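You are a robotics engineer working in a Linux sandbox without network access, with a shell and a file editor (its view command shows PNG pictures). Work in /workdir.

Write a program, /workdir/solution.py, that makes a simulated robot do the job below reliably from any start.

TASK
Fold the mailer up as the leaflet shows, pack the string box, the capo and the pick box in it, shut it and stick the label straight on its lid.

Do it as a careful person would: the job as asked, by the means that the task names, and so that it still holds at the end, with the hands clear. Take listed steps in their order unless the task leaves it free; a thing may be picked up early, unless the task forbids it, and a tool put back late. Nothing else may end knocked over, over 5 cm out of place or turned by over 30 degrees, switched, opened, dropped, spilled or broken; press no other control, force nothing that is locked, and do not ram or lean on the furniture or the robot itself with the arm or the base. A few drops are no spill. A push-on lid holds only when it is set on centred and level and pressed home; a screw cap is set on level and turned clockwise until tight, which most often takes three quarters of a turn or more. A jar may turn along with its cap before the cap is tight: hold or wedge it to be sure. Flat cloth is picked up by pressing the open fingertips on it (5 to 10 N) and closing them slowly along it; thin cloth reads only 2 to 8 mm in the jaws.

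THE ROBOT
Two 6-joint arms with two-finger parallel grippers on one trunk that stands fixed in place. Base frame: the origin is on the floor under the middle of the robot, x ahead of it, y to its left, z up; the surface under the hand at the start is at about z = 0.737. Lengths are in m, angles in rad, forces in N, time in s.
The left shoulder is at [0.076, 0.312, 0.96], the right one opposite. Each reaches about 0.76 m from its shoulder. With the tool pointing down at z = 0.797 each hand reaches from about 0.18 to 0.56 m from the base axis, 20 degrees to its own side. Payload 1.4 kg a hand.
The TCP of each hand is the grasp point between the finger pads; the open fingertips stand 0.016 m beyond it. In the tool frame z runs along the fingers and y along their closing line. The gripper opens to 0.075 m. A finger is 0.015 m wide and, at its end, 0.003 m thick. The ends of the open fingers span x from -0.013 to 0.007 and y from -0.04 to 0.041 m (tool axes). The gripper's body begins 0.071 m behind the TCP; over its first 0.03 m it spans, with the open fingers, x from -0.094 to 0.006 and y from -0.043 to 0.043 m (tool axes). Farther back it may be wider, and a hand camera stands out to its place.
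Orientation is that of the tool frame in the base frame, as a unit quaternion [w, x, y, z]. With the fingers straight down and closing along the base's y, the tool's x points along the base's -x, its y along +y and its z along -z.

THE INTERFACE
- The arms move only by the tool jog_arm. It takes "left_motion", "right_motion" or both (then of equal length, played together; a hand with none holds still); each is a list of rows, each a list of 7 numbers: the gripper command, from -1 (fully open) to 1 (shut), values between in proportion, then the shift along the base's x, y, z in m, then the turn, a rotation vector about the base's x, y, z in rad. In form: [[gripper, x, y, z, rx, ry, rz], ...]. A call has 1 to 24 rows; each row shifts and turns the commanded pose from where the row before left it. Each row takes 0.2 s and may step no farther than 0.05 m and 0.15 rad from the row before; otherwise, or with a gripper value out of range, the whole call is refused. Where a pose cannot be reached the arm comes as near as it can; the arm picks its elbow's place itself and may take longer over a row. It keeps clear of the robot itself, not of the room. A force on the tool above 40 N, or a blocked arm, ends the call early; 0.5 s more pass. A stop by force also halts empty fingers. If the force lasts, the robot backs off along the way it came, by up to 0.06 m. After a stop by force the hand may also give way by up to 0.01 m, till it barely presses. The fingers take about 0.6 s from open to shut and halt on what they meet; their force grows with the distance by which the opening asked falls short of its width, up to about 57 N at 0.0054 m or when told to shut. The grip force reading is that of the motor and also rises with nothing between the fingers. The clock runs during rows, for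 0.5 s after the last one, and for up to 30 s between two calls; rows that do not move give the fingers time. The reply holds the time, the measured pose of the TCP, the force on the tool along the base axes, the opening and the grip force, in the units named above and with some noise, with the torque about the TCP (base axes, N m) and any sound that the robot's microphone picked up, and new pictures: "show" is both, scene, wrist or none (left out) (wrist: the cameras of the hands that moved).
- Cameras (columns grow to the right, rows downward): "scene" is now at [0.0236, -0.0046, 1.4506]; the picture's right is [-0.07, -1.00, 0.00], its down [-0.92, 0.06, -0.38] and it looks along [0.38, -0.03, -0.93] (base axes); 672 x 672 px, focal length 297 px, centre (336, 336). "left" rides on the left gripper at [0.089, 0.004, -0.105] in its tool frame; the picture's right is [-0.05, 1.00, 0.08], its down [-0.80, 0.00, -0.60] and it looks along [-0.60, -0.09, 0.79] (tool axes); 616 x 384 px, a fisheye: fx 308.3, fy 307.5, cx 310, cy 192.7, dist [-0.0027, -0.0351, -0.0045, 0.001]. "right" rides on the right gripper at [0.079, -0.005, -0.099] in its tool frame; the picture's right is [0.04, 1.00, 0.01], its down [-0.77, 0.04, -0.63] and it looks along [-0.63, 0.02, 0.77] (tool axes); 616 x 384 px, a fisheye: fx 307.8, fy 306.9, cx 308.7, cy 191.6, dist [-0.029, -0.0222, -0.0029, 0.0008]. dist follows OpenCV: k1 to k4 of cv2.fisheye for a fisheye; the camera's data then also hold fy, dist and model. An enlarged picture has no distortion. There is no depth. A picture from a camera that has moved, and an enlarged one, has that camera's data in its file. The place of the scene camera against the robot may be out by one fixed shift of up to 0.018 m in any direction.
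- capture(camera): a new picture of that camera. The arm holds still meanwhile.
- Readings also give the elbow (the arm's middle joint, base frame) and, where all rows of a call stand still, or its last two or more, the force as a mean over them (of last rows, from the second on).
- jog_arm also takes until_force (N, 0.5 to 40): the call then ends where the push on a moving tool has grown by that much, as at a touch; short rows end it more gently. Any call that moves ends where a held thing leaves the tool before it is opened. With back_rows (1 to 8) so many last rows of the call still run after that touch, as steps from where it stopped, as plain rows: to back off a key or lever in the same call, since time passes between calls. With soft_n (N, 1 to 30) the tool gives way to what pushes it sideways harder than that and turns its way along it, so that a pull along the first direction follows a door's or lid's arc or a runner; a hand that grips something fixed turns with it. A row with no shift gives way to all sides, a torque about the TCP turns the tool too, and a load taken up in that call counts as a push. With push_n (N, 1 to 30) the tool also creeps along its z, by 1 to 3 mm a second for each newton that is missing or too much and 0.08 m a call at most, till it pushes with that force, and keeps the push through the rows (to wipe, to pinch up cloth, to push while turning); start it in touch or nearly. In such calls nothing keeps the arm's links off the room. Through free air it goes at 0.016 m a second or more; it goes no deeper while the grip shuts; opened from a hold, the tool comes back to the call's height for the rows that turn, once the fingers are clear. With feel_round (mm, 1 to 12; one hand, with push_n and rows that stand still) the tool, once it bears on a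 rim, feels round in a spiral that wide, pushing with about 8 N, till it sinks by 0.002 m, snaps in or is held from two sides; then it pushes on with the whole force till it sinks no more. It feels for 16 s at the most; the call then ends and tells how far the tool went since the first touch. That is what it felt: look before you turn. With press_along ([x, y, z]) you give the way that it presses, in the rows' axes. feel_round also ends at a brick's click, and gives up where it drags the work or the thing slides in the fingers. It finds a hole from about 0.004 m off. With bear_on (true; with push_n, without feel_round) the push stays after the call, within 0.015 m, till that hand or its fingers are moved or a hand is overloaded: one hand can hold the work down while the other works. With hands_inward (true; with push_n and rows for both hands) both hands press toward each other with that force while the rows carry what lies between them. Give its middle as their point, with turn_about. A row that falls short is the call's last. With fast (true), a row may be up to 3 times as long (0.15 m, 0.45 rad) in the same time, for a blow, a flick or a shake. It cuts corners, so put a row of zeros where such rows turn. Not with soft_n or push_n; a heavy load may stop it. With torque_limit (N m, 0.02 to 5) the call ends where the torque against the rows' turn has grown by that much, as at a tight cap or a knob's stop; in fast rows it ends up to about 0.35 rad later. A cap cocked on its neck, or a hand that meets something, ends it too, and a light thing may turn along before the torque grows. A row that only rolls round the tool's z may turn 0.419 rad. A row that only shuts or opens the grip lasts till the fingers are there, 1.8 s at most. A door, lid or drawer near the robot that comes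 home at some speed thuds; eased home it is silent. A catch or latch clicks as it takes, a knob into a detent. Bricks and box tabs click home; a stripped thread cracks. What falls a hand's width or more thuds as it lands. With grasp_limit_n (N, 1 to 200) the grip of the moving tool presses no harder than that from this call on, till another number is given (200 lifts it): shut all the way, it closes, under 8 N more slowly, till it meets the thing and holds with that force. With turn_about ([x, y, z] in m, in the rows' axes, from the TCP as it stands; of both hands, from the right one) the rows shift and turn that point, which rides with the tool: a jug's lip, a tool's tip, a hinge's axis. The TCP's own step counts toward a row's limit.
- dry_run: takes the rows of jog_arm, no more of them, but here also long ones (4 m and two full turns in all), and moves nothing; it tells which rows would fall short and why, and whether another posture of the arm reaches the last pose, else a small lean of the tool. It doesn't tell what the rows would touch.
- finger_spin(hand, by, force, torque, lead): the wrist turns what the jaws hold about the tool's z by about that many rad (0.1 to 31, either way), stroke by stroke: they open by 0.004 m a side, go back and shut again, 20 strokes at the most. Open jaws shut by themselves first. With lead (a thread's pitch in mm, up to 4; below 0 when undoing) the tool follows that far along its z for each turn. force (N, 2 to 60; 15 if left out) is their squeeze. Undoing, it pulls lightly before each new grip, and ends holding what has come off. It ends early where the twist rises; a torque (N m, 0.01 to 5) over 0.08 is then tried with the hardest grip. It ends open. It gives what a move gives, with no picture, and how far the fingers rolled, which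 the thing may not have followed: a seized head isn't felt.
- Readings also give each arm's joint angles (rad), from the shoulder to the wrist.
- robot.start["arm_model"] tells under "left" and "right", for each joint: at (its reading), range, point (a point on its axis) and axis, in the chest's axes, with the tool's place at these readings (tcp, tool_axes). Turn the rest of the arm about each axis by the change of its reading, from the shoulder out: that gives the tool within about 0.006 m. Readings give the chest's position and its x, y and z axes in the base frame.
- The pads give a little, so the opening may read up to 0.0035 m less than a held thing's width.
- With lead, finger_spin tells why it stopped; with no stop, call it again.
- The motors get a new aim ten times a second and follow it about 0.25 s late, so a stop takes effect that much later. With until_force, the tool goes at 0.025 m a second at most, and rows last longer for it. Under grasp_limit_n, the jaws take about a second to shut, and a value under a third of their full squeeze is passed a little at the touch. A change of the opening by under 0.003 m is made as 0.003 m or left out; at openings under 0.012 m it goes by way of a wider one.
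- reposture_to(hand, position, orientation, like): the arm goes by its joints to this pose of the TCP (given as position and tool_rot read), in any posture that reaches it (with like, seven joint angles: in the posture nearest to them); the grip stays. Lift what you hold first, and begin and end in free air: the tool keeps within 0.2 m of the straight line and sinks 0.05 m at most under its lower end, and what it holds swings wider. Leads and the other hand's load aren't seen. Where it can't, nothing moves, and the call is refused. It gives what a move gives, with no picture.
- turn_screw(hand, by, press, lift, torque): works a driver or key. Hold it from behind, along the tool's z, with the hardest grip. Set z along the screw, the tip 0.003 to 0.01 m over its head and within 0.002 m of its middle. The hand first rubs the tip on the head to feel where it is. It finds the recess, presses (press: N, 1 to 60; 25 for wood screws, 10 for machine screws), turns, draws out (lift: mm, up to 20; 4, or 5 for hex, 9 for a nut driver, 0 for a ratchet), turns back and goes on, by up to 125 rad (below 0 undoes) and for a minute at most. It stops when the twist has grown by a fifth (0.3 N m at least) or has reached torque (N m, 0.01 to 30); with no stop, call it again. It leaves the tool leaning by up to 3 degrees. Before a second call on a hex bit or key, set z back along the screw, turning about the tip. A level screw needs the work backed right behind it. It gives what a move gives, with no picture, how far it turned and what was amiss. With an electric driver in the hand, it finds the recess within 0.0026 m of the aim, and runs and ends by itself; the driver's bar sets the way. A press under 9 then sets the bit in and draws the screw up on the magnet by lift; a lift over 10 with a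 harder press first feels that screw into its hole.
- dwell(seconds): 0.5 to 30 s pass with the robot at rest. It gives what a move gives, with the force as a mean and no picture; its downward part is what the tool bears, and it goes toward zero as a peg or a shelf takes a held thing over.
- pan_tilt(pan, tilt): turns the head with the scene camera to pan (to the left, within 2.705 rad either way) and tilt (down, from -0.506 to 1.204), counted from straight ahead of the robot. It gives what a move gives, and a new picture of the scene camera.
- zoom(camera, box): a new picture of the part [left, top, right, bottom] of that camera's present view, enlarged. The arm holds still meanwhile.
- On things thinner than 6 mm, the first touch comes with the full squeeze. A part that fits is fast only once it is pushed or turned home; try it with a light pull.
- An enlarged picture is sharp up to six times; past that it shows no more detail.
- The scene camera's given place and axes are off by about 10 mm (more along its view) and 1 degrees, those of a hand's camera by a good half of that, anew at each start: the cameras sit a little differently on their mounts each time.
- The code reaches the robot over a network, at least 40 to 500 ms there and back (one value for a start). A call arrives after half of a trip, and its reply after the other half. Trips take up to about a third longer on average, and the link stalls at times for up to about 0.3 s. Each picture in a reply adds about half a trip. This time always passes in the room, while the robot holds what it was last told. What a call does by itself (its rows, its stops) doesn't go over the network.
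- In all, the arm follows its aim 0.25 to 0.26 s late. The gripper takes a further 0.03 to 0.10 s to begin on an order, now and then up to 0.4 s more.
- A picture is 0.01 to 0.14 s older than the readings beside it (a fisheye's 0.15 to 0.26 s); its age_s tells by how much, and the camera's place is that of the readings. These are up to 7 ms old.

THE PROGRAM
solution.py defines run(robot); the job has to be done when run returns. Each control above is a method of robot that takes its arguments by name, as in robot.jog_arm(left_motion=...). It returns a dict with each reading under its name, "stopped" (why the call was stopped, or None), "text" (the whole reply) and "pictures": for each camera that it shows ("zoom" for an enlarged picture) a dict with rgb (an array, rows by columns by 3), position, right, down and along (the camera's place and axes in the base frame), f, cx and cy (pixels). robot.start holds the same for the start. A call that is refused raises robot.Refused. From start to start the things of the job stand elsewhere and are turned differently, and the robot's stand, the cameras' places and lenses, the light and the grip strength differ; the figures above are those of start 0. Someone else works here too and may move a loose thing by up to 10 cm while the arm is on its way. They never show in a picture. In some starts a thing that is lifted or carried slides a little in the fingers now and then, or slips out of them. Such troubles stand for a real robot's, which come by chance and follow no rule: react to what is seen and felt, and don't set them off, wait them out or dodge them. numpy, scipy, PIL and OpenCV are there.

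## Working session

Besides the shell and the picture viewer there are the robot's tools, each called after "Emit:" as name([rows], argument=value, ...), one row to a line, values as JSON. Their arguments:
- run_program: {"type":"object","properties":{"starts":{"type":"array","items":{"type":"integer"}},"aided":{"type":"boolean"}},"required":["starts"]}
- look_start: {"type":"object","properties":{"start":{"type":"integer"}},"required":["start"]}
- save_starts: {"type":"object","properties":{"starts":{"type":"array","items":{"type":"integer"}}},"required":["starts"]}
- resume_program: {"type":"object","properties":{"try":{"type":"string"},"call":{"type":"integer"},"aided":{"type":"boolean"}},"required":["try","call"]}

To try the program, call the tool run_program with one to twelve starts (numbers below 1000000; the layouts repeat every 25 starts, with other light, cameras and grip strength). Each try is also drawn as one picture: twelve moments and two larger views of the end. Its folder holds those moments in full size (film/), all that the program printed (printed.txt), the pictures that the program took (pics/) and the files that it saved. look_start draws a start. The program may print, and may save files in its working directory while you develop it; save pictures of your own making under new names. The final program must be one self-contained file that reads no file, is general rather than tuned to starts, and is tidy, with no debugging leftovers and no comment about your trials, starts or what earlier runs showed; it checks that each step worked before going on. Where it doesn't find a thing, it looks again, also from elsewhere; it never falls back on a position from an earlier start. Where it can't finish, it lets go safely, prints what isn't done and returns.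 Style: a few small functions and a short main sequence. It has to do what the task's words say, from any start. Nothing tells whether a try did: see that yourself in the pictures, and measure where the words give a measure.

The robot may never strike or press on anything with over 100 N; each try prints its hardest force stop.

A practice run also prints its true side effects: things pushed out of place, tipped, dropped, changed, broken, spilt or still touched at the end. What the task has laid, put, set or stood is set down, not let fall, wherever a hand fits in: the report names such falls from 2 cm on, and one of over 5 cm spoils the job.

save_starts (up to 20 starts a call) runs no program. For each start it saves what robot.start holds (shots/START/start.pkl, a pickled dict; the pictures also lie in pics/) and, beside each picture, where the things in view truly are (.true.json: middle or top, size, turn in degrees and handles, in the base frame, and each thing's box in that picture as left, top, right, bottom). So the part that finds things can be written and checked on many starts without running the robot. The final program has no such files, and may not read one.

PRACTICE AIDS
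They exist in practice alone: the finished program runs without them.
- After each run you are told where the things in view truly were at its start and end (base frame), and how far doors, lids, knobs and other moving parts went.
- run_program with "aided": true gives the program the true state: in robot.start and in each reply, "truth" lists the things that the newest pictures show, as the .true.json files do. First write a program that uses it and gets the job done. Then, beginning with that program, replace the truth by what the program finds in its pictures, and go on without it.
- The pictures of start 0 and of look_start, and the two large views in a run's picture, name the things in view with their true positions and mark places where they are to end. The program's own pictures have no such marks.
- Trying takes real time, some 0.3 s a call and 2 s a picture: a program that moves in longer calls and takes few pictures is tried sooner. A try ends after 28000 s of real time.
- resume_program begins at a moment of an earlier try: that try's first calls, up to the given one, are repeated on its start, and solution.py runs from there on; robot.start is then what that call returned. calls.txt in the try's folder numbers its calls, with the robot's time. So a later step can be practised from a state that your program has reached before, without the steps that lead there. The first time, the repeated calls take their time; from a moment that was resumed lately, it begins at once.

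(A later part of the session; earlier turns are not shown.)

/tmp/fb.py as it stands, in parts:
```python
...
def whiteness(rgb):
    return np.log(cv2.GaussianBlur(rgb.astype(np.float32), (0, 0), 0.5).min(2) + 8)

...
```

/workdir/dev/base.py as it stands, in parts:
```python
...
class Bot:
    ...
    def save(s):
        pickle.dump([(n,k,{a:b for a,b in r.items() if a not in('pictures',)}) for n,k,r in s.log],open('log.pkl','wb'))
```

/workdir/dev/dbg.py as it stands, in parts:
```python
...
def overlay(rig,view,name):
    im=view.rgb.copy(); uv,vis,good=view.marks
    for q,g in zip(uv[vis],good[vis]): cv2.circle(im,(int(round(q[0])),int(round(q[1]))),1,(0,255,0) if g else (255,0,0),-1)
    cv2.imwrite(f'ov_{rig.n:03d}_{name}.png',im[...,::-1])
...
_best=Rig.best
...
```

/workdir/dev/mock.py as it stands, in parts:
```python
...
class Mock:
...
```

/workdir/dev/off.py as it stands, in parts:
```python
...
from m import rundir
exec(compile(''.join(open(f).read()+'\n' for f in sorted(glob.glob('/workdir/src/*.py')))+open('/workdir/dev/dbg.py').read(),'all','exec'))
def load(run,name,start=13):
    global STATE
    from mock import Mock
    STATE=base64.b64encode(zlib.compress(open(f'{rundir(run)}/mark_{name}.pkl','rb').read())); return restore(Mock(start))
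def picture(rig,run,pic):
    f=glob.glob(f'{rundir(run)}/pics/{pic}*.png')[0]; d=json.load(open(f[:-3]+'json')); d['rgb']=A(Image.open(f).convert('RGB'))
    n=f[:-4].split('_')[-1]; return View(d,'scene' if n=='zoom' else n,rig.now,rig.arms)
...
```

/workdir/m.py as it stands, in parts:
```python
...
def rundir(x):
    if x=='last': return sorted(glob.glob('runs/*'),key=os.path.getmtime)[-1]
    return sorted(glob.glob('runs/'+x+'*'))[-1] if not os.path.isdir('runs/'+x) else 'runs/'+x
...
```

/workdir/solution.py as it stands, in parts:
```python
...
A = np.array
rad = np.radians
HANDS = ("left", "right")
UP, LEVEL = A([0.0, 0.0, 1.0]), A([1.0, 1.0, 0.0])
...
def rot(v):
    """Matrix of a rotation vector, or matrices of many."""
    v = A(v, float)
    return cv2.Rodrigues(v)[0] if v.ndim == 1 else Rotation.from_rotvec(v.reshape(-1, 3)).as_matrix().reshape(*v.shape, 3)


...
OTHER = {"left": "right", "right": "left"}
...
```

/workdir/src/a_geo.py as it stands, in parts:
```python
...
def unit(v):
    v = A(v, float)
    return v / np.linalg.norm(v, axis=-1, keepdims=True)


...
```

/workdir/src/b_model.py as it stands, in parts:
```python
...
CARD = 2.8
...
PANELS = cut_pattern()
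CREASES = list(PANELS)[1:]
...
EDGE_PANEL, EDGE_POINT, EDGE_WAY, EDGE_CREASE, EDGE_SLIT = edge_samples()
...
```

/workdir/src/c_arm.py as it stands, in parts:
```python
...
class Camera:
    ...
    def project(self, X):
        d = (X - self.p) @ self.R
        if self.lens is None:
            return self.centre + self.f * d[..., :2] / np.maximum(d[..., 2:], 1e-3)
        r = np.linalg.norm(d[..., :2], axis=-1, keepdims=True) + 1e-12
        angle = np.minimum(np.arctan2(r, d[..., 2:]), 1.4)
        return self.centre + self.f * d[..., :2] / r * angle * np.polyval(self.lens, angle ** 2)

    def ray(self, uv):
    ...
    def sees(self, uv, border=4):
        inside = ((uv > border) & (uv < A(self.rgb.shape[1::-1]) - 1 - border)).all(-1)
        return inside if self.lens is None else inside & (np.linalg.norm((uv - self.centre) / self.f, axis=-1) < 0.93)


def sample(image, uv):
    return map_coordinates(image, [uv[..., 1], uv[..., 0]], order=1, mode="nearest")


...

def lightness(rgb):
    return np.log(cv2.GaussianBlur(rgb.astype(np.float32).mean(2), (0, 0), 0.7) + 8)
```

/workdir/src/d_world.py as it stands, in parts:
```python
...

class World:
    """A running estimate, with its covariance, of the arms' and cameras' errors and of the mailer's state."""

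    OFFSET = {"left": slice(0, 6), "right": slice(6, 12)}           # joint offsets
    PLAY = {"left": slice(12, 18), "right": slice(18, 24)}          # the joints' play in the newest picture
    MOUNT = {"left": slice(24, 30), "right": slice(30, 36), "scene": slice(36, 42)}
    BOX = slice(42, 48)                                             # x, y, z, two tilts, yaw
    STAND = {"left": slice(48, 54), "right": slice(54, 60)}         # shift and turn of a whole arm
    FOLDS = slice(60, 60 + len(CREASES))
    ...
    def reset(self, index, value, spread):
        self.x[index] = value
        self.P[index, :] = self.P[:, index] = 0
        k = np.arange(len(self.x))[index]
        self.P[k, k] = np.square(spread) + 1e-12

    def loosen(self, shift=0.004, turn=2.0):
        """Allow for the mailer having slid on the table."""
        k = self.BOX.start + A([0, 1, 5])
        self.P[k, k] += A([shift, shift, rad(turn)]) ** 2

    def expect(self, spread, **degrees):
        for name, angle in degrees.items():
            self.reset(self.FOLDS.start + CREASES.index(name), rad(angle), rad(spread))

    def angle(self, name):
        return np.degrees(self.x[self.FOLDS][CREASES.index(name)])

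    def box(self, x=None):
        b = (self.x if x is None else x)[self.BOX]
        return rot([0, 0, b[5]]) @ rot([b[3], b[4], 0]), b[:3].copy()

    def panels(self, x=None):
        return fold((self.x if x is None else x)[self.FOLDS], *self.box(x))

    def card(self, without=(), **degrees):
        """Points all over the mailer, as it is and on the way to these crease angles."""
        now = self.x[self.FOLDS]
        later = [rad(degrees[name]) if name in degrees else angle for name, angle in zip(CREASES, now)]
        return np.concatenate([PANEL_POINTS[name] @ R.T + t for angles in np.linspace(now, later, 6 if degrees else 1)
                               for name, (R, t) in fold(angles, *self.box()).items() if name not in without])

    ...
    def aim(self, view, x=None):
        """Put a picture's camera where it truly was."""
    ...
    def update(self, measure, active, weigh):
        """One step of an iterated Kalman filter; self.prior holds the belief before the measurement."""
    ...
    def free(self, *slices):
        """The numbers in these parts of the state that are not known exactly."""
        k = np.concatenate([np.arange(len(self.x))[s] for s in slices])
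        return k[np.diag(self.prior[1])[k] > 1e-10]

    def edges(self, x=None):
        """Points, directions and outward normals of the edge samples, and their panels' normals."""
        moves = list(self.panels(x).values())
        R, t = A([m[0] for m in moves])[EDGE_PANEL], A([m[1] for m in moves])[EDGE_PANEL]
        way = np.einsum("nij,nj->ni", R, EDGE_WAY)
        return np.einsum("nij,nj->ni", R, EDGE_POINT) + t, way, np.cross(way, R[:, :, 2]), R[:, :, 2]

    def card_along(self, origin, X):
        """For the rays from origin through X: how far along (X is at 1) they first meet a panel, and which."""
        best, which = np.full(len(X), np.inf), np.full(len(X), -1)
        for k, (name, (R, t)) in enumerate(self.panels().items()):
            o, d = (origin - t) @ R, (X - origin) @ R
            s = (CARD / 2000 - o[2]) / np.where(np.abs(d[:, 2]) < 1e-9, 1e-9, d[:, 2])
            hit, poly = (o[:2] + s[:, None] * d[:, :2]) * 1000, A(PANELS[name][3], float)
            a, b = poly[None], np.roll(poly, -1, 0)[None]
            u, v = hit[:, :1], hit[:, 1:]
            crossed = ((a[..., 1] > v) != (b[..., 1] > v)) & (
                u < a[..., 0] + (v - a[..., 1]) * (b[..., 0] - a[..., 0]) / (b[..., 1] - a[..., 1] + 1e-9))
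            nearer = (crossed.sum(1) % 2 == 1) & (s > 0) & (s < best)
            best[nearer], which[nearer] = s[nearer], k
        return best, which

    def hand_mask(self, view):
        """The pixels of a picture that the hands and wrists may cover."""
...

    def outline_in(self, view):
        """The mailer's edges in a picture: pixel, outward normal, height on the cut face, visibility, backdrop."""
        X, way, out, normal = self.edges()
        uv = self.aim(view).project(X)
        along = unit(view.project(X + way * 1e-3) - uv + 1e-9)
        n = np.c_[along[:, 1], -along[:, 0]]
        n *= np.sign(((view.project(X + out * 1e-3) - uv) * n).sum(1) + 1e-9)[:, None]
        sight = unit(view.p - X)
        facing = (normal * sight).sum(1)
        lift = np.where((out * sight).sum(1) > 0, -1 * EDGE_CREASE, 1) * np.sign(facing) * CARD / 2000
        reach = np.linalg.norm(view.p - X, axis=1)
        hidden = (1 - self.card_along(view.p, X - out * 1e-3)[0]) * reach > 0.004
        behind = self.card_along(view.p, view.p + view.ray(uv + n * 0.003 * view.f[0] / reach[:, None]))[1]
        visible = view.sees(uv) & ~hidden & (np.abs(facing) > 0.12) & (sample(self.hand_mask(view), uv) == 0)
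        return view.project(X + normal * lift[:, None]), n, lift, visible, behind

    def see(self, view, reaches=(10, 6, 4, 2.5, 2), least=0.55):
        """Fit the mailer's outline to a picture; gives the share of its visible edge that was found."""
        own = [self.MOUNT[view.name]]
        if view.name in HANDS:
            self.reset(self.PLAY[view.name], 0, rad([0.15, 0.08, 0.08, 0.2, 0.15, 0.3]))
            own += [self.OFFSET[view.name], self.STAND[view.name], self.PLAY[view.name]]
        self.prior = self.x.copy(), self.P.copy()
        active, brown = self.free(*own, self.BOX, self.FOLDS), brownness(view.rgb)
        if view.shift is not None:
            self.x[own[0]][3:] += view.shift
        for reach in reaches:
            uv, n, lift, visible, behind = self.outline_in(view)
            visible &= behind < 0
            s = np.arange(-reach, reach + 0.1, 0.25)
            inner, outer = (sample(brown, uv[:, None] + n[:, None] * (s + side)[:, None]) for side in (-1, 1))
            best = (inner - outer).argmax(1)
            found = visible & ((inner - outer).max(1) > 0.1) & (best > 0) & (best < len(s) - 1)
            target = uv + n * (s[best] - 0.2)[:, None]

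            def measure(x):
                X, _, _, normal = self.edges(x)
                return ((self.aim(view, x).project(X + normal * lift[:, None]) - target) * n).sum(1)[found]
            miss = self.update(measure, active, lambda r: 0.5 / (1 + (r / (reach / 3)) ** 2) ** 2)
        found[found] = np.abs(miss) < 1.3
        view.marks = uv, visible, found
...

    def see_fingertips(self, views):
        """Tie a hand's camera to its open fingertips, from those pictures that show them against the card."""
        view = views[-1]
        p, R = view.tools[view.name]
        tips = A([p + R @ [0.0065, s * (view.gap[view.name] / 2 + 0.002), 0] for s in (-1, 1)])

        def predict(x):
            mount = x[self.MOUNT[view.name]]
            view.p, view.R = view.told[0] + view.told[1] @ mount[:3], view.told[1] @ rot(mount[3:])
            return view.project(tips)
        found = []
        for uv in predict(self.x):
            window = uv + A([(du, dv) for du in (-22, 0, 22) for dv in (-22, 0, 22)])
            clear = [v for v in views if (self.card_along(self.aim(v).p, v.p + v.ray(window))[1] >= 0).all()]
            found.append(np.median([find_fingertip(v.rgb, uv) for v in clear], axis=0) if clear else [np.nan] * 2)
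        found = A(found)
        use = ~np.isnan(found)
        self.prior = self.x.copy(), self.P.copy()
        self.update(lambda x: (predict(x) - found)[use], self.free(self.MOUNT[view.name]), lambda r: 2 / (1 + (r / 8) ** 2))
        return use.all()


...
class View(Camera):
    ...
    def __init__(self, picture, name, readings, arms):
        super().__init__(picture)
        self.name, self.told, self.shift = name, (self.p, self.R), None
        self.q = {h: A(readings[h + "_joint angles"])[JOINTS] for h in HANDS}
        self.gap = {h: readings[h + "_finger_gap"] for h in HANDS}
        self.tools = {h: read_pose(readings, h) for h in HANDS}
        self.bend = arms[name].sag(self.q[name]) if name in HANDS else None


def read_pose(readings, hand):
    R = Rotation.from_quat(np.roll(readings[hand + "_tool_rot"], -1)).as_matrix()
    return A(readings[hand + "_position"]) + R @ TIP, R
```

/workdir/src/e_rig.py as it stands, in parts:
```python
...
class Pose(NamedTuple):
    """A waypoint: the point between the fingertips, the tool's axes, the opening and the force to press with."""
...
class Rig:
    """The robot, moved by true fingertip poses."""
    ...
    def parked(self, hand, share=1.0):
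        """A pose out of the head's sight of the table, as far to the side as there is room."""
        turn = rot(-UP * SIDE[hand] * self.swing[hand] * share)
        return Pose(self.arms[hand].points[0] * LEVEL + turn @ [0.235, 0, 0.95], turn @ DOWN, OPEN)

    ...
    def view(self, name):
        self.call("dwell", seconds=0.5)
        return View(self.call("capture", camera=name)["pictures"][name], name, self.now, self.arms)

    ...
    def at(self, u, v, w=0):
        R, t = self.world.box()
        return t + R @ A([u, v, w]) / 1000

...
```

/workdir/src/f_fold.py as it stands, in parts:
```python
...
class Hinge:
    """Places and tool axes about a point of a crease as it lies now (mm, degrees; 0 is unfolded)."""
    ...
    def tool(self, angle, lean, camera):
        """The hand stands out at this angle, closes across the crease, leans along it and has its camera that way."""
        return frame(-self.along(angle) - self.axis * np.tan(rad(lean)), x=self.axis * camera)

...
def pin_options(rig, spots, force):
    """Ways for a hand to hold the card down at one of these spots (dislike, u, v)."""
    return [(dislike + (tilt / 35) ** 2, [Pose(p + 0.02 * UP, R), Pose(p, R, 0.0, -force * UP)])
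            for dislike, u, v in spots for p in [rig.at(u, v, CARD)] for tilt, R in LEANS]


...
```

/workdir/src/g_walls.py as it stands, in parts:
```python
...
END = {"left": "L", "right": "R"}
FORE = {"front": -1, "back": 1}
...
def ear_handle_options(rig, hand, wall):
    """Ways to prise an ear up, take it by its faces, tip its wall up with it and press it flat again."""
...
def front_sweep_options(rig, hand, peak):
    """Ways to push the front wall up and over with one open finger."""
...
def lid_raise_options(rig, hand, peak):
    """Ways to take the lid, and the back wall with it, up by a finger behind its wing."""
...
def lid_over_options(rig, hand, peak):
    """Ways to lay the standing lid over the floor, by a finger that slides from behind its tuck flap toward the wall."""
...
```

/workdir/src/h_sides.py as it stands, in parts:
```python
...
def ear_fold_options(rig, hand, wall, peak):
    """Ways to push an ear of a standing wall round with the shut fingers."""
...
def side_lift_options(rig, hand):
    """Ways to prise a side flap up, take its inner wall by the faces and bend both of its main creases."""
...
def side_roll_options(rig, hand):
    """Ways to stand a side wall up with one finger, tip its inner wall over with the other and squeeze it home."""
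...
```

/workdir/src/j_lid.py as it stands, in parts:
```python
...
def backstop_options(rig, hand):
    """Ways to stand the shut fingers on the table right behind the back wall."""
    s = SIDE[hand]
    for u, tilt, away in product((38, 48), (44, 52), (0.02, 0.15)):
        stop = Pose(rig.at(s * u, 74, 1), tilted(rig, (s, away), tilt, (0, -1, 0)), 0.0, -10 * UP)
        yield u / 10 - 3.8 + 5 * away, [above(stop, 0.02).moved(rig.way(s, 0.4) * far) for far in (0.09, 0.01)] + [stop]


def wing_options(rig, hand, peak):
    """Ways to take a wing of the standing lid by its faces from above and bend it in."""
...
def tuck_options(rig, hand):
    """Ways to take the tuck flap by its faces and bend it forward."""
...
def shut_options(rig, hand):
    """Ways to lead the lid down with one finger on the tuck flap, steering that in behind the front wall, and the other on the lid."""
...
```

View /tmp/a.png

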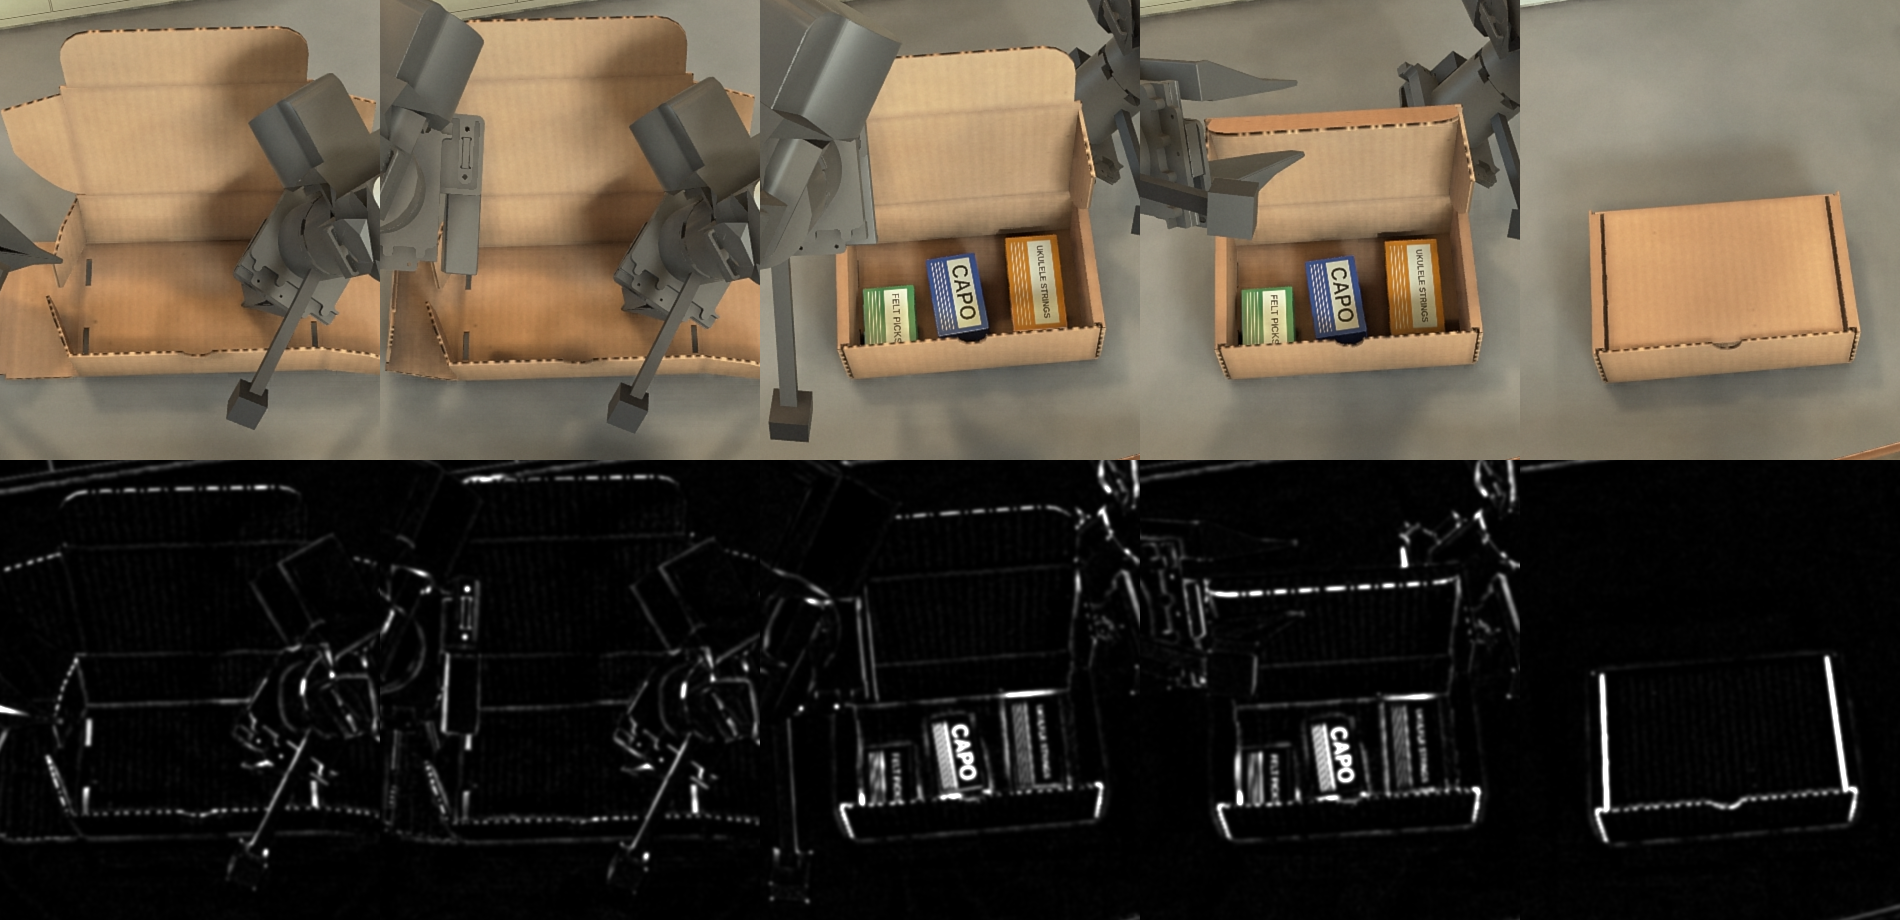

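```bash
cd /workdir && cp -r src /tmp/src_bak1 && python3 - <<'E'
import re
s=open('src/d_world.py').read()
a=s.index('    def outline_in('); b=s.index('    def see_fingertips(')
new='''    def outline_in(self, view):
        """The mailer's edge samples that a picture shows: those against the room and the cut faces that look at the camera."""
        X, way, out, normal = self.edges()
        uv = self.aim(view).project(X)
        along = unit(view.project(X + way * 1e-3) - uv + 1e-9)
        n = np.c_[along[:, 1], -along[:, 0]]
        n *= np.sign(((view.project(X + out * 1e-3) - uv) * n).sum(1) + 1e-9)[:, None]
        sight, reach = unit(view.p - X), np.linalg.norm(view.p - X, axis=1)
        facing, end_on = (normal * sight).sum(1), (out * sight).sum(1)
        cut = ~EDGE_CREASE & (end_on > 0.55) & (X[:, 2] > self.box()[1][2] + 0.007)
        lift = np.where(end_on > 0, -1 * EDGE_CREASE, 1) * np.sign(facing) * CARD / 2000
        if view.hands is None:
            view.hands = self.hand_mask(view)
        k = np.flatnonzero(view.sees(uv) & (sample(view.hands, uv) == 0))
        beyond = view.p + view.ray(uv[k] + n[k] * 0.003 * view.f[0] / reach[k, None])
        k = k[cut[k] | (np.abs(facing[k]) > 0.12) & (self.card_along(view.p, beyond) == np.inf)]
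        k = k[(1 - self.card_along(view.p, X[k] - out[k] * 1e-3 * ~cut[k, None])) * reach[k] < 0.004]
        return Outline(k, view.project(X[k] + normal[k] * lift[k, None]), n[k], lift[k, None], cut[k])

    def see(self, view, reaches=(10, 6, 4, 2.5, 2), turn=0.0):
        """Fit the mailer's outline to a picture; tells whether most of it was found."""
        own = [self.MOUNT[view.name]]
        if view.name in HANDS:
            self.reset(self.PLAY[view.name], 0, rad([0.15, 0.08, 0.08, 0.2, 0.15, 0.3]))
            own += [self.OFFSET[view.name], self.STAND[view.name], self.PLAY[view.name]]
        self.prior = self.x.copy(), self.P.copy()
        active = self.free(*own, self.BOX, self.FOLDS)
        self.x[own[0]][3:] += turn
        for reach in reaches:
            k, uv, n, lift, cut = self.outline_in(view)
            s = np.arange(-reach, reach + 0.1, 0.25)
            strength = view.edge_strength(uv + n * s[:, None, None], n, cut)
            best = strength.argmax(0)
            found = (strength.max(0) > 0.1) & (best > 0) & (best < len(s) - 1)
            target = uv + n * (s[best] - 0.2 * ~cut)[:, None]

            def measure(x):
                X, _, _, normal = self.edges(x)
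                return ((self.aim(view, x).project(X[k] + normal[k] * lift) - target) * n).sum(1)[found]
            miss = self.update(measure, active, lambda r: 0.5 / (1 + (r / (reach / 3)) ** 2) ** 2)
        found[found] = np.abs(miss) < 1.3
        view.marks, view.share = (uv, found), found.sum() / max(len(k), 40)
        if view.share < 0.55:
            self.x, self.P = self.prior
        self.aim(view)
        return view.share >= 0.55

    def search_turn(self, view):
        """The turn of a camera that best lays the mailer's outline on the picture."""
        outline, options = self.outline_in(view), []
        shifts = np.stack(np.meshgrid(*[np.arange(-42, 43, 3)] * 2), -1).reshape(-1, 1, 2)
        for roll in rad(np.arange(-6, 7, 2)):
            score = view.match(view.project(view.p + view.ray(outline.uv) @ rot(view.R[:, 2] * roll)) + shifts, outline)
            du, dv = shifts[score.argmax(), 0] / view.f
            options.append((score.max(), dv, -du, -roll))
        return A(max(options)[1:])

    def search_box(self, view, far, turn):
        """Move the mailer on the table to where its outline best fits a picture, leaving out the panels that may have swung."""
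        outline, middle, options = self.outline_in(view), self.box()[1], []
        X, swung = self.edges()[0], self.x.copy()
        swung[self.FOLDS] += np.sqrt(np.diag(self.P))[self.FOLDS]
        sure = np.linalg.norm(self.edges(swung)[0] - X, axis=1)[outline.k] < 0.006
        outline = Outline(*(a[sure] for a in outline))
        shifts = A([(x, y, 0) for x, y in product(np.arange(-far, far + 1e-6, 0.003), repeat=2)])
        for yaw in rad(np.arange(-turn, turn + 1, 1.5)):
            score = view.match(view.project((X[outline.k] - middle) @ rot(UP * yaw).T + middle + shifts[:, None]), outline)
            options.append((score.max(), *shifts[score.argmax()], 0, 0, yaw))
        self.x[self.BOX] += max(options)[1:]
        self.loosen()

    def search_folds(self, view, choices):
        """Of the angles to choose from for each crease, take those that best fit a picture."""
        def fit(angles):
            self.expect(4, **dict(zip(choices, angles)))
            outline = self.outline_in(view)
            return view.match(outline.uv, outline)
        fit(max(product(*choices.values()), key=fit))

'''
s=s[:a]+new+s[b:]
s=s.replace('''how far along (X is at 1) they first meet a panel, and which."""
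        best, which = np.full(len(X), np.inf), np.full(len(X), -1)
        for k, (name, (R, t)) in enumerate(self.panels().items()):''','''how far along (X is at 1) they first meet a panel."""
        best = np.full(len(X), np.inf)
        for name, (R, t) in self.panels().items():''')
s=s.replace('''            nearer = (crossed.sum(1) % 2 == 1) & (s > 0) & (s < best)
            best[nearer], which[nearer] = s[nearer], k
        return best, which''','''            best = np.where((crossed.sum(1) % 2 == 1) & (s > 0) & (s < best), s, best)
        return best''')
s=s.replace("v.p + v.ray(window))[1] >= 0).all()","v.p + v.ray(window)) < np.inf).all()")
s=s.replace('''        self.name, self.told, self.shift = name, (self.p, self.R), None
''','''        self.name, self.told, self.hands, self.cues = name, (self.p, self.R), None, {}
''')
s=s.replace('''if name in HANDS else None

''','''if name in HANDS else None

    def edge_strength(self, uv, n, cut, blur=1):
        """How much the picture looks like the card's edge at these pixels: dark flutes for a cut face, else a step from brown."""
        if blur not in self.cues:
            self.cues[blur] = [cv2.GaussianBlur(cue(self.rgb), (0, 0), 0.6 * blur - 0.5) for cue in (brownness, flutes)]
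        brown, dark = self.cues[blur]
        return np.where(cut, sample(dark, uv) * (1.5 + blur / 2), sample(brown, uv - n * blur) - sample(brown, uv + n * blur))

    def match(self, uv, outline):
        return (np.clip(self.edge_strength(uv, outline.n, outline.cut, 4), 0, 0.35) - 0.1).sum(-1)

''')
s=s.replace('''class World:''','''class Outline(NamedTuple):
    """Edge samples in a picture: number, pixel, outward normal, offset from the card's middle plane, and whether a cut face shows."""
    k: np.ndarray
    uv: np.ndarray
    n: np.ndarray
    lift: np.ndarray
    cut: np.ndarray


class World:''')
open('src/d_world.py','w').write(s)
s=open('src/c_arm.py').read()
s=s[:s.index('def lightness')]+'''def whiteness(rgb):
    return np.log(cv2.GaussianBlur(rgb.astype(np.float32), (0, 0), 0.5).min(2) + 8)


def flutes(rgb):
    """The small dark spots that the card's flutes show on its cut faces."""
    light = np.log(cv2.GaussianBlur(rgb.astype(np.float32).mean(2), (0, 0), 0.7) + 8)
    return cv2.GaussianBlur(cv2.morphologyEx(light, cv2.MORPH_BLACKHAT, disc(7)), (0, 0), 1.5)


def disc(width):
    return cv2.getStructuringElement(cv2.MORPH_ELLIPSE, (int(width) | 1,) * 2)
'''
open('src/c_arm.py','w').write(s)
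s=open('dev/dbg.py').read()
s=s.replace("uv,vis,good=view.marks\n    for q,g in zip(uv[vis],good[vis])","uv,good=view.marks\n    for q,g in zip(uv,good)")
open('dev/dbg.py','w').write(s)
E
cat > /tmp/t12.py <<'E'
exec(open('/workdir/dev/off.py').read())
ims=[]; r_=range
for r,m,ch in(('041','front',dict(front=r_(0,45,3),fearL=r_(0,40,4))),('049','fup',dict(front=r_(10,110,2))),('049','back',dict(back=r_(0,36),bearL=r_(0,40,8))),('049','half',dict(back=r_(5,80))),('049','walls',dict(back=r_(40,105))),('050','ears',dict(bearL=r_(0,115,3))),('050','ears',dict(fearL=r_(0,115,3))),('069','ears',dict(fearR=r_(0,115,3))),('053','lifted',dict(outerL=r_(0,50,4),topL=r_(0,105,5))),('072','lifted',dict(outerR=r_(0,50,4),topR=r_(0,105,5))),('073','packed',dict(lid=r_(-10,25))),('080','wingL',dict(wingR=r_(0,110,3))),('088','tuck',dict(tuck=r_(0,90,4),lid=r_(-8,20,2))),('092','closed',dict(lid=r_(20,96,2)))):
    rig=load(r,m); w=rig.world; fs=sorted(glob.glob(rundir(r)+'/pics/*zoom.png')); ov=A(Image.open(rundir(r)+f'/ov_{rig.n:03d}_s.png').convert('RGB')).astype(int)
    f=min(fs,key=lambda f:np.abs(A(Image.open(f).convert('RGB'))-ov).mean()); v=picture(rig,r,os.path.basename(f)[:3])
    x0=w.x.copy(); w.P*=0; w.x[w.BOX]+=[.008,-.006,0,0,0,.04]; t0=time.time()
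    w.reset(w.FOLDS,w.x[w.FOLDS],rad(1.5)); w.expect(30,**{k:np.mean(c) for k,c in ch.items()})
    w.search_box(v,.024,7.5); w.search_folds(v,ch); s1={k:round(w.angle(k)) for k in ch}; ok=w.see(v)
    d=np.degrees(w.x-x0)[w.FOLDS]
    print(r,m,'%.2f %.1fs'%(v.share,time.time()-t0),(w.x-x0)[w.BOX][[0,1,5]]*[1000,1000,57],s1,{k:'%.0f/%.0f'%(w.angle(k),w.angle(k)-e) for k,e in zip(CREASES,d) if k in ch or abs(e)>2})
    im=v.rgb.copy()
    for q,g in zip(*v.marks): cv2.circle(im,(int(round(q[0])),int(round(q[1]))),1,(0,255,0) if g else (255,0,0),-1)
    ims.append(cv2.resize(im[50:600,30:650],(465,412),interpolation=cv2.INTER_AREA))
ims=[ims[k] for k in(0,2,5,8,9,10,12,13)]
Image.fromarray(np.vstack([np.hstack(ims[:4]),np.hstack(ims[4:])])).save('/tmp/a.png')
E
python3 /tmp/t12.py
```

```text
041 front 0.94 0.7s [ 0.2972 -0.004   0.0509] {'front': 9, 'fearL': 16} {'front': '12/14', 'fearL': '14/10'}
049 fup 0.95 0.3s [ 0.1587  0.0227 -0.0155] {'front': 88} {'front': '86/86'}
049 back 0.82 1.0s [ 0.2135  0.1222 -0.0044] {'back': 19, 'bearL': 0} {'back': '18/18', 'bearL': '1/9'}
049 half 0.85 0.4s [ 0.3501  0.315  -0.1039] {'back': 52} {'back': '53/53'}
049 walls 0.78 0.5s [-0.0541 -0.0919  0.0175] {'back': 86} {'back': '86/86'}
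050 ears 0.87 0.3s [ 0.2374  0.151  -0.0264] {'bearL': 72} {'bearL': '74/72'}
050 ears 0.85 0.3s [ 0.2292  0.0778 -0.0341] {'fearL': 72} {'fearL': '70/69'}
069 ears 0.74 0.3s [-0.5506  0.2721 -0.0146] {'fearR': 0} {'fearR': '-1/98'}
053 lifted 0.69 1.2s [ 0.9914 -0.1323 -0.1533] {'outerL': 24, 'topL': 100} {'outerL': '26/24', 'topL': '100/82'}
072 lifted 0.75 1.2s [ 1.3626  2.4767 -0.5372] {'outerR': 36, 'topR': 90} {'outerR': '37/36', 'topR': '91/63'}
073 packed 0.76 0.4s [-0.0695 -0.9195 -0.3985] {'lid': 9} {'lid': '8/6', 'outerR': '86/88'}
080 wingL 0.79 0.3s [-0.0767  0.4352  0.0976] {'wingR': 78} {'wingR': '80/81'}
088 tuck 0.77 1.6s [ 0.0656 -0.3994  0.0278] {'tuck': 44, 'lid': 6} {'lid': '6/6', 'tuck': '45/46'}
092 closed 0.89 0.4s [0.0089 0.5294 0.0209] {'lid': 62} {'lid': '64/91'}
```

View /tmp/a.png

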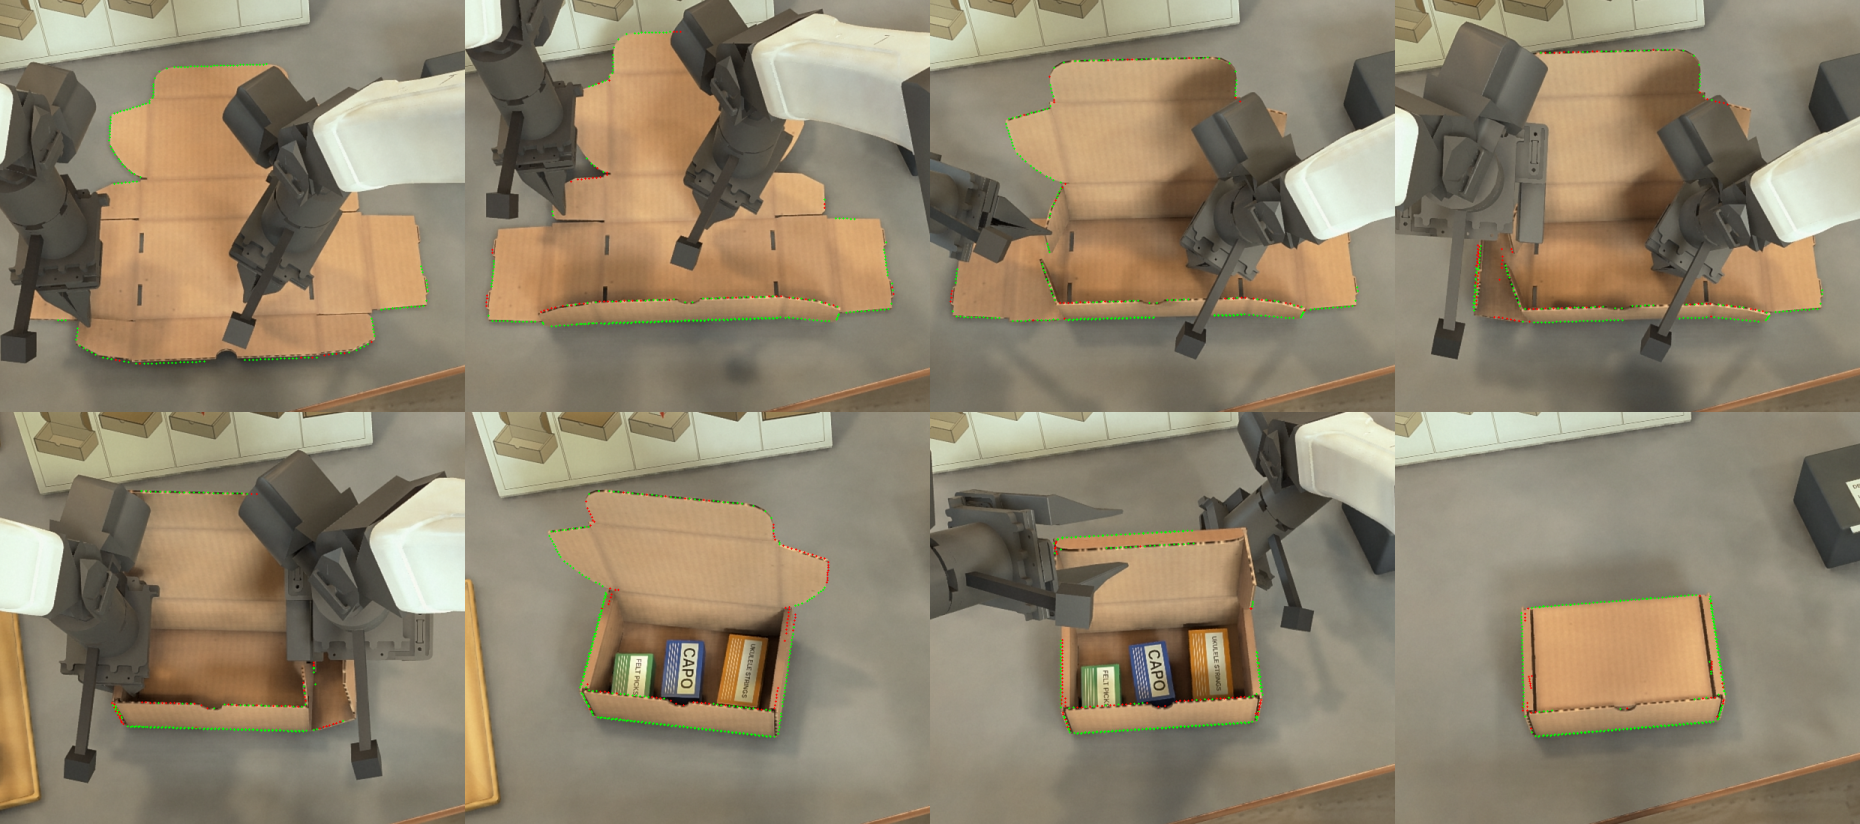

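```bash
cd /workdir && cat > /tmp/grid.py <<'E'
import os; os.environ['OMP_NUM_THREADS']='1'; os.environ['OPENBLAS_NUM_THREADS']='1'
exec(open('/workdir/dev/off.py').read())
from mock import Mock
cv2.setNumThreads(1)
L,R=HANDS
def cost(rig,options,cards):
    try: _best(rig,{h:list(o) for h,o in options.items()},cards); return min(99,rig.verdict[0])
    except Trouble: return 999
def pin(rig,h,options,spots,force,handled,**deg):
    w=rig.world; return cost(rig,{h:options,OTHER[h]:pin_options(rig,spots,force)},{h:w.card(handled),OTHER[h]:w.card(**deg)})
def new(x,y,yaw):
    rig=Rig(Mock(13)); w=rig.world; w.reset(w.BOX,[x,y,.74,0,0,rad(yaw-90)],0); rig.goal={h:rig.parked(h) for h in HANDS}; return rig,w
def stageA(x,y,yaw):
    rig,w=new(x,y,yaw); c=[]
    def handle(wall): f=FORE[wall]; c.append(pin(rig,L,ear_handle_options(rig,L,wall),[(abs(u-10)/30+(50-v)/20,u,f*v) for u in(20,80) for v in(48,)],12,[wall[0]+'earL',wall,'outerL'],**{wall:54})); w.expect(1,**{wall:16})
    handle('front'); c.append(pin(rig,L,front_sweep_options(rig,L,158),[(abs(u+10)/15+abs(v-10)/15,u,v) for u in(5,20,40) for v in(10,)],22,['front'],front=158)); w.expect(1,front=86)
    handle('back'); c.append(pin(rig,L,lid_raise_options(rig,L,106),[(abs(u)/30+abs(v-10)/15,u,v) for u in(20,) for v in(10,-15)],13,['lid','wingL'],back=101,lid=10)); w.expect(1,back=55)
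    c.append(pin(rig,L,lid_over_options(rig,L,158),[(0,186,0)],24,['tuck','lid','back'],back=160)); w.expect(1,back=86)
    sp=[(abs(u-40)/30,u,0) for u in(40,80)]
    for wall in FORE: c.append(pin(rig,L,ear_fold_options(rig,L,wall,170),sp,16,[wall[0]+'earL'])); w.expect(1,**{wall[0]+'earL':90})
    flap=['outerL','topL','innerL']; c.append(pin(rig,L,side_lift_options(rig,L),sp,16,flap)); w.expect(1,outerL=28,topL=66)
    c.append(pin(rig,L,side_roll_options(rig,L),sp,16,flap+['fearL','bearL'])); return c
def stageB(x,y,yaw):
    rig,w=new(x,y,yaw); c=[]; w.expect(1,front=88,back=88,fearL=90,bearL=90,outerL=90,topL=84,innerL=96,lid=4)
    o=Hinge(rig,'outerL',-24); hold=[(0,[Pose(o.at(18,90,3.3),o.tool(90,-l,-1),0.,-22*UP)]) for l in(20,26)]; cl=w.card([n for n in PANELS if n[-1]=='L' and 'wing' not in n])
    def go(opt,handled): c.append(cost(rig,{R:opt,L:hold},{R:w.card(handled),L:cl}))
    for wall in FORE: go(ear_fold_options(rig,R,wall,170),[wall[0]+'earR']); w.expect(1,**{wall[0]+'earR':90})
    flap=['outerR','topR','innerR']; go(side_lift_options(rig,R),flap); w.expect(1,outerR=28,topR=66); go(side_roll_options(rig,R),flap+['fearR','bearR']); w.expect(1,outerR=90,topR=84,innerR=96)
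    def lid(b,opt,handled): c.append(cost(rig,{b:opt,OTHER[b]:backstop_options(rig,OTHER[b])},{b:w.card(handled),OTHER[b]:w.card(['back'])}))
    for b in(R,L): lid(b,wing_options(rig,b,152),['wing'+END[b],'tuck','lid']); w.expect(1,**{'wing'+END[b]:84})
    for b in(L,R):
        w.expect(1,tuck=0); lid(b,tuck_options(rig,b),['tuck','lid','wingL','wingR']); w.expect(1,tuck=48); rig.goal[OTHER[b]]=next(backstop_options(rig,OTHER[b]))[1][-1]
        lid(b,shut_options(rig,b),['tuck','lid','wingL','wingR'])
    return c
S={'A':(stageA,(-.2,-.1,0,.1,.18)),'B':(stageB,(-.1,-.05,0,.06,.12,.2))}[sys.argv[1]]
for y in S[1]:
    for x in(.39,.43,.47):
        print('%5.2f %.2f'%(y,x),' | '.join(' '.join('%2.0f'%c if c<999 else ' -' for c in S[0](x,y,yaw)) for yaw in(-15,0,15)),flush=True)
E
(python3 /tmp/grid.py A > /tmp/gA.txt 2>&1 &) ; (python3 /tmp/grid.py B > /tmp/gB.txt 2>&1 &) ; sleep 100; cat /tmp/gA.txt /tmp/gB.txt
```

```text
-0.20 0.39 11  7  -  -  -  2  -  4  2 |  - 11  -  7  2  3 10  4  2 |  - 15  3  6  0  2 10  8 16
-0.20 0.43  -  -  -  -  -  2  -  4  2 |  4  5  -  7  -  2 10  5  2 |  6  6  -  6  1  2 10  7  2
-0.20 0.47  -  -  -  -  -  2  -  -  - |  6  -  -  -  -  2 16  5  3 |  2  6  -  7  -  2 10  - 38
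-0.10 0.39 11  7  -  -  -  2 14  4  2 |  - 10  3  7  0  2 10  4  2 |  - 11  1  6 -1  2 10  - 16
-0.10 0.43  4  5  -  -  -  2  -  4  2 |  4  5  -  7  1  2 10  4  2 |  -  6  1  6 -1  2 10  5  2
-0.10 0.47  -  5  -  -  -  2  -  4  2 |  2  5  -  -  -  2 10  4  2 |  3  5  3  6  0  2 10  4  2
 0.00 0.39 11  5  1  -  -  2 16  4  2 |  - 10  1  7  1  2 10  4  2 |  - 11  1  6 -1  2 10  - 16
 0.00 0.43  4  4  9  -  -  2 68  4  2 |  4  5  1  7  1  2 10  4  2 |  -  6  1  6  0  2 11  5  2
 0.00 0.47  -  4  -  -  -  2  -  4  2 |  3  5  9  -  -  2 10  4  2 |  3  5  1  6  0  2  7  4  2
 0.10 0.39 11  5  4  -  -  1 10  4  2 |  -  8  1  -  1  2  4  4  2 |  - 11  1  7  0  2  4  - 16
 0.10 0.43  6  4  9  -  -  1 74  4  2 |  6  5  1  -  -  2  4  4  2 |  -  6  1  7  0  2  4  5  2
 0.10 0.47  -  4  -  -  -  2  -  4  2 |  4  4 10  -  -  2 10  4  2 |  5  5  1  7  1  2  5  4  2
-0.10 0.39  1  3  -  -  -  -  6  -  -  - |  2  7  5  8  1  -  7  -  6  1 |  7 19 11  8  6  -  -  -  8  1
-0.10 0.43  1  3  6  2  -  -  -  -  -  - |  2  6  5  2  1  -  -  -  6  2 |  2 76  5  2  -  -  -  -  -  2
-0.10 0.47  1  3  5  2  -  -  -  -  -  - |  2 13  5  2  -  -  -  -  -  - |  2  -  5  2  -  -  -  -  - 13
-0.05 0.39  1  5  -  -  -  2  6  -  -  - |  1  7  5  8  1 10  7  4  6  2 |  7 19 11  8  4  -  -  -  7  2
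-0.05 0.43  1  4  6  2  -  -  -  -  -  - |  1  6  5  2  1  -  6  -  7  4 |  2 70  5  2  -  -  -  - 10  2
-0.05 0.47  1  3  5  2  -  -  -  -  -  - |  2 13  5  2  -  -  -  -  -  - |  2  -  5  2  -  -  -  -  -  -
 0.00 0.39  1 12  -  -  -  1  7  4  -  - |  1 12  5  7  4  3  6  2  6  2 |  7 18 11  8  2  -  -  -  7  4
 0.00 0.43  1 10  6  2  -  -  8  6  -  - |  1 11  5  2  6  6  7  4  7  4 |  1 69  5  2  -  -  -  -  8  6
 0.00 0.47  1  7  5  2  -  -  -  -  -  - |  1 13  5  2  -  -  -  -  -  - |  1  -  5  2  -  -  -  -  -  -
 0.06 0.39  1 12  -  -  -  4  7  2  -  - |  1  9  5  7  -  1  6  2  7  4 |  7 17 11  8  6  -  -  -  5  -
 0.06 0.43  1 12  6  2  -  - 11  2  -  - |  1  9  5  2  -  1  6  3  7  - |  1 69  5  2  -  -  -  -  -  -
 0.06 0.47  1 12  5  2  -  -  -  -  -  - |  1  9  5  2  -  -  -  -  -  - |  1  -  5  2  -  -  -  -  -  -
 0.12 0.39  1 12  -  -  -  6  9  1  -  - |  1  9  5  7  -  1  6  1  7  - |  7 20 11  8  -  -  -  -  7  -
 0.12 0.43  1 12  6  2  -  -  -  2  -  - |  1  9  5  2  -  1  6  2  -  - |  1  -  5  2  -  -  -  -  -  -
 0.12 0.47  1 12  5  2  -  -  - 12  -  - |  1  9  5  2  -  -  -  -  -  - |  1  -  5  2  -  -  -  -  -  -
 0.20 0.39  1 12 31  -  -  - 12  1  -  - |  1  9  5  7  -  4  7  1  -  - |  7  - 11  8  -  -  -  -  -  -
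 0.20 0.43  1 12  7  2  -  -  -  1  -  - |  1  9  5  2  -  -  -  -  -  - |  1  -  5  2  -  -  -  -  -  -
 0.20 0.47  1 12  - 44  -  -  -  -  -  - |  1  9  5  2  -  -  -  -  -  - |  2  -  -  -  -  -  -  -  -  -
```

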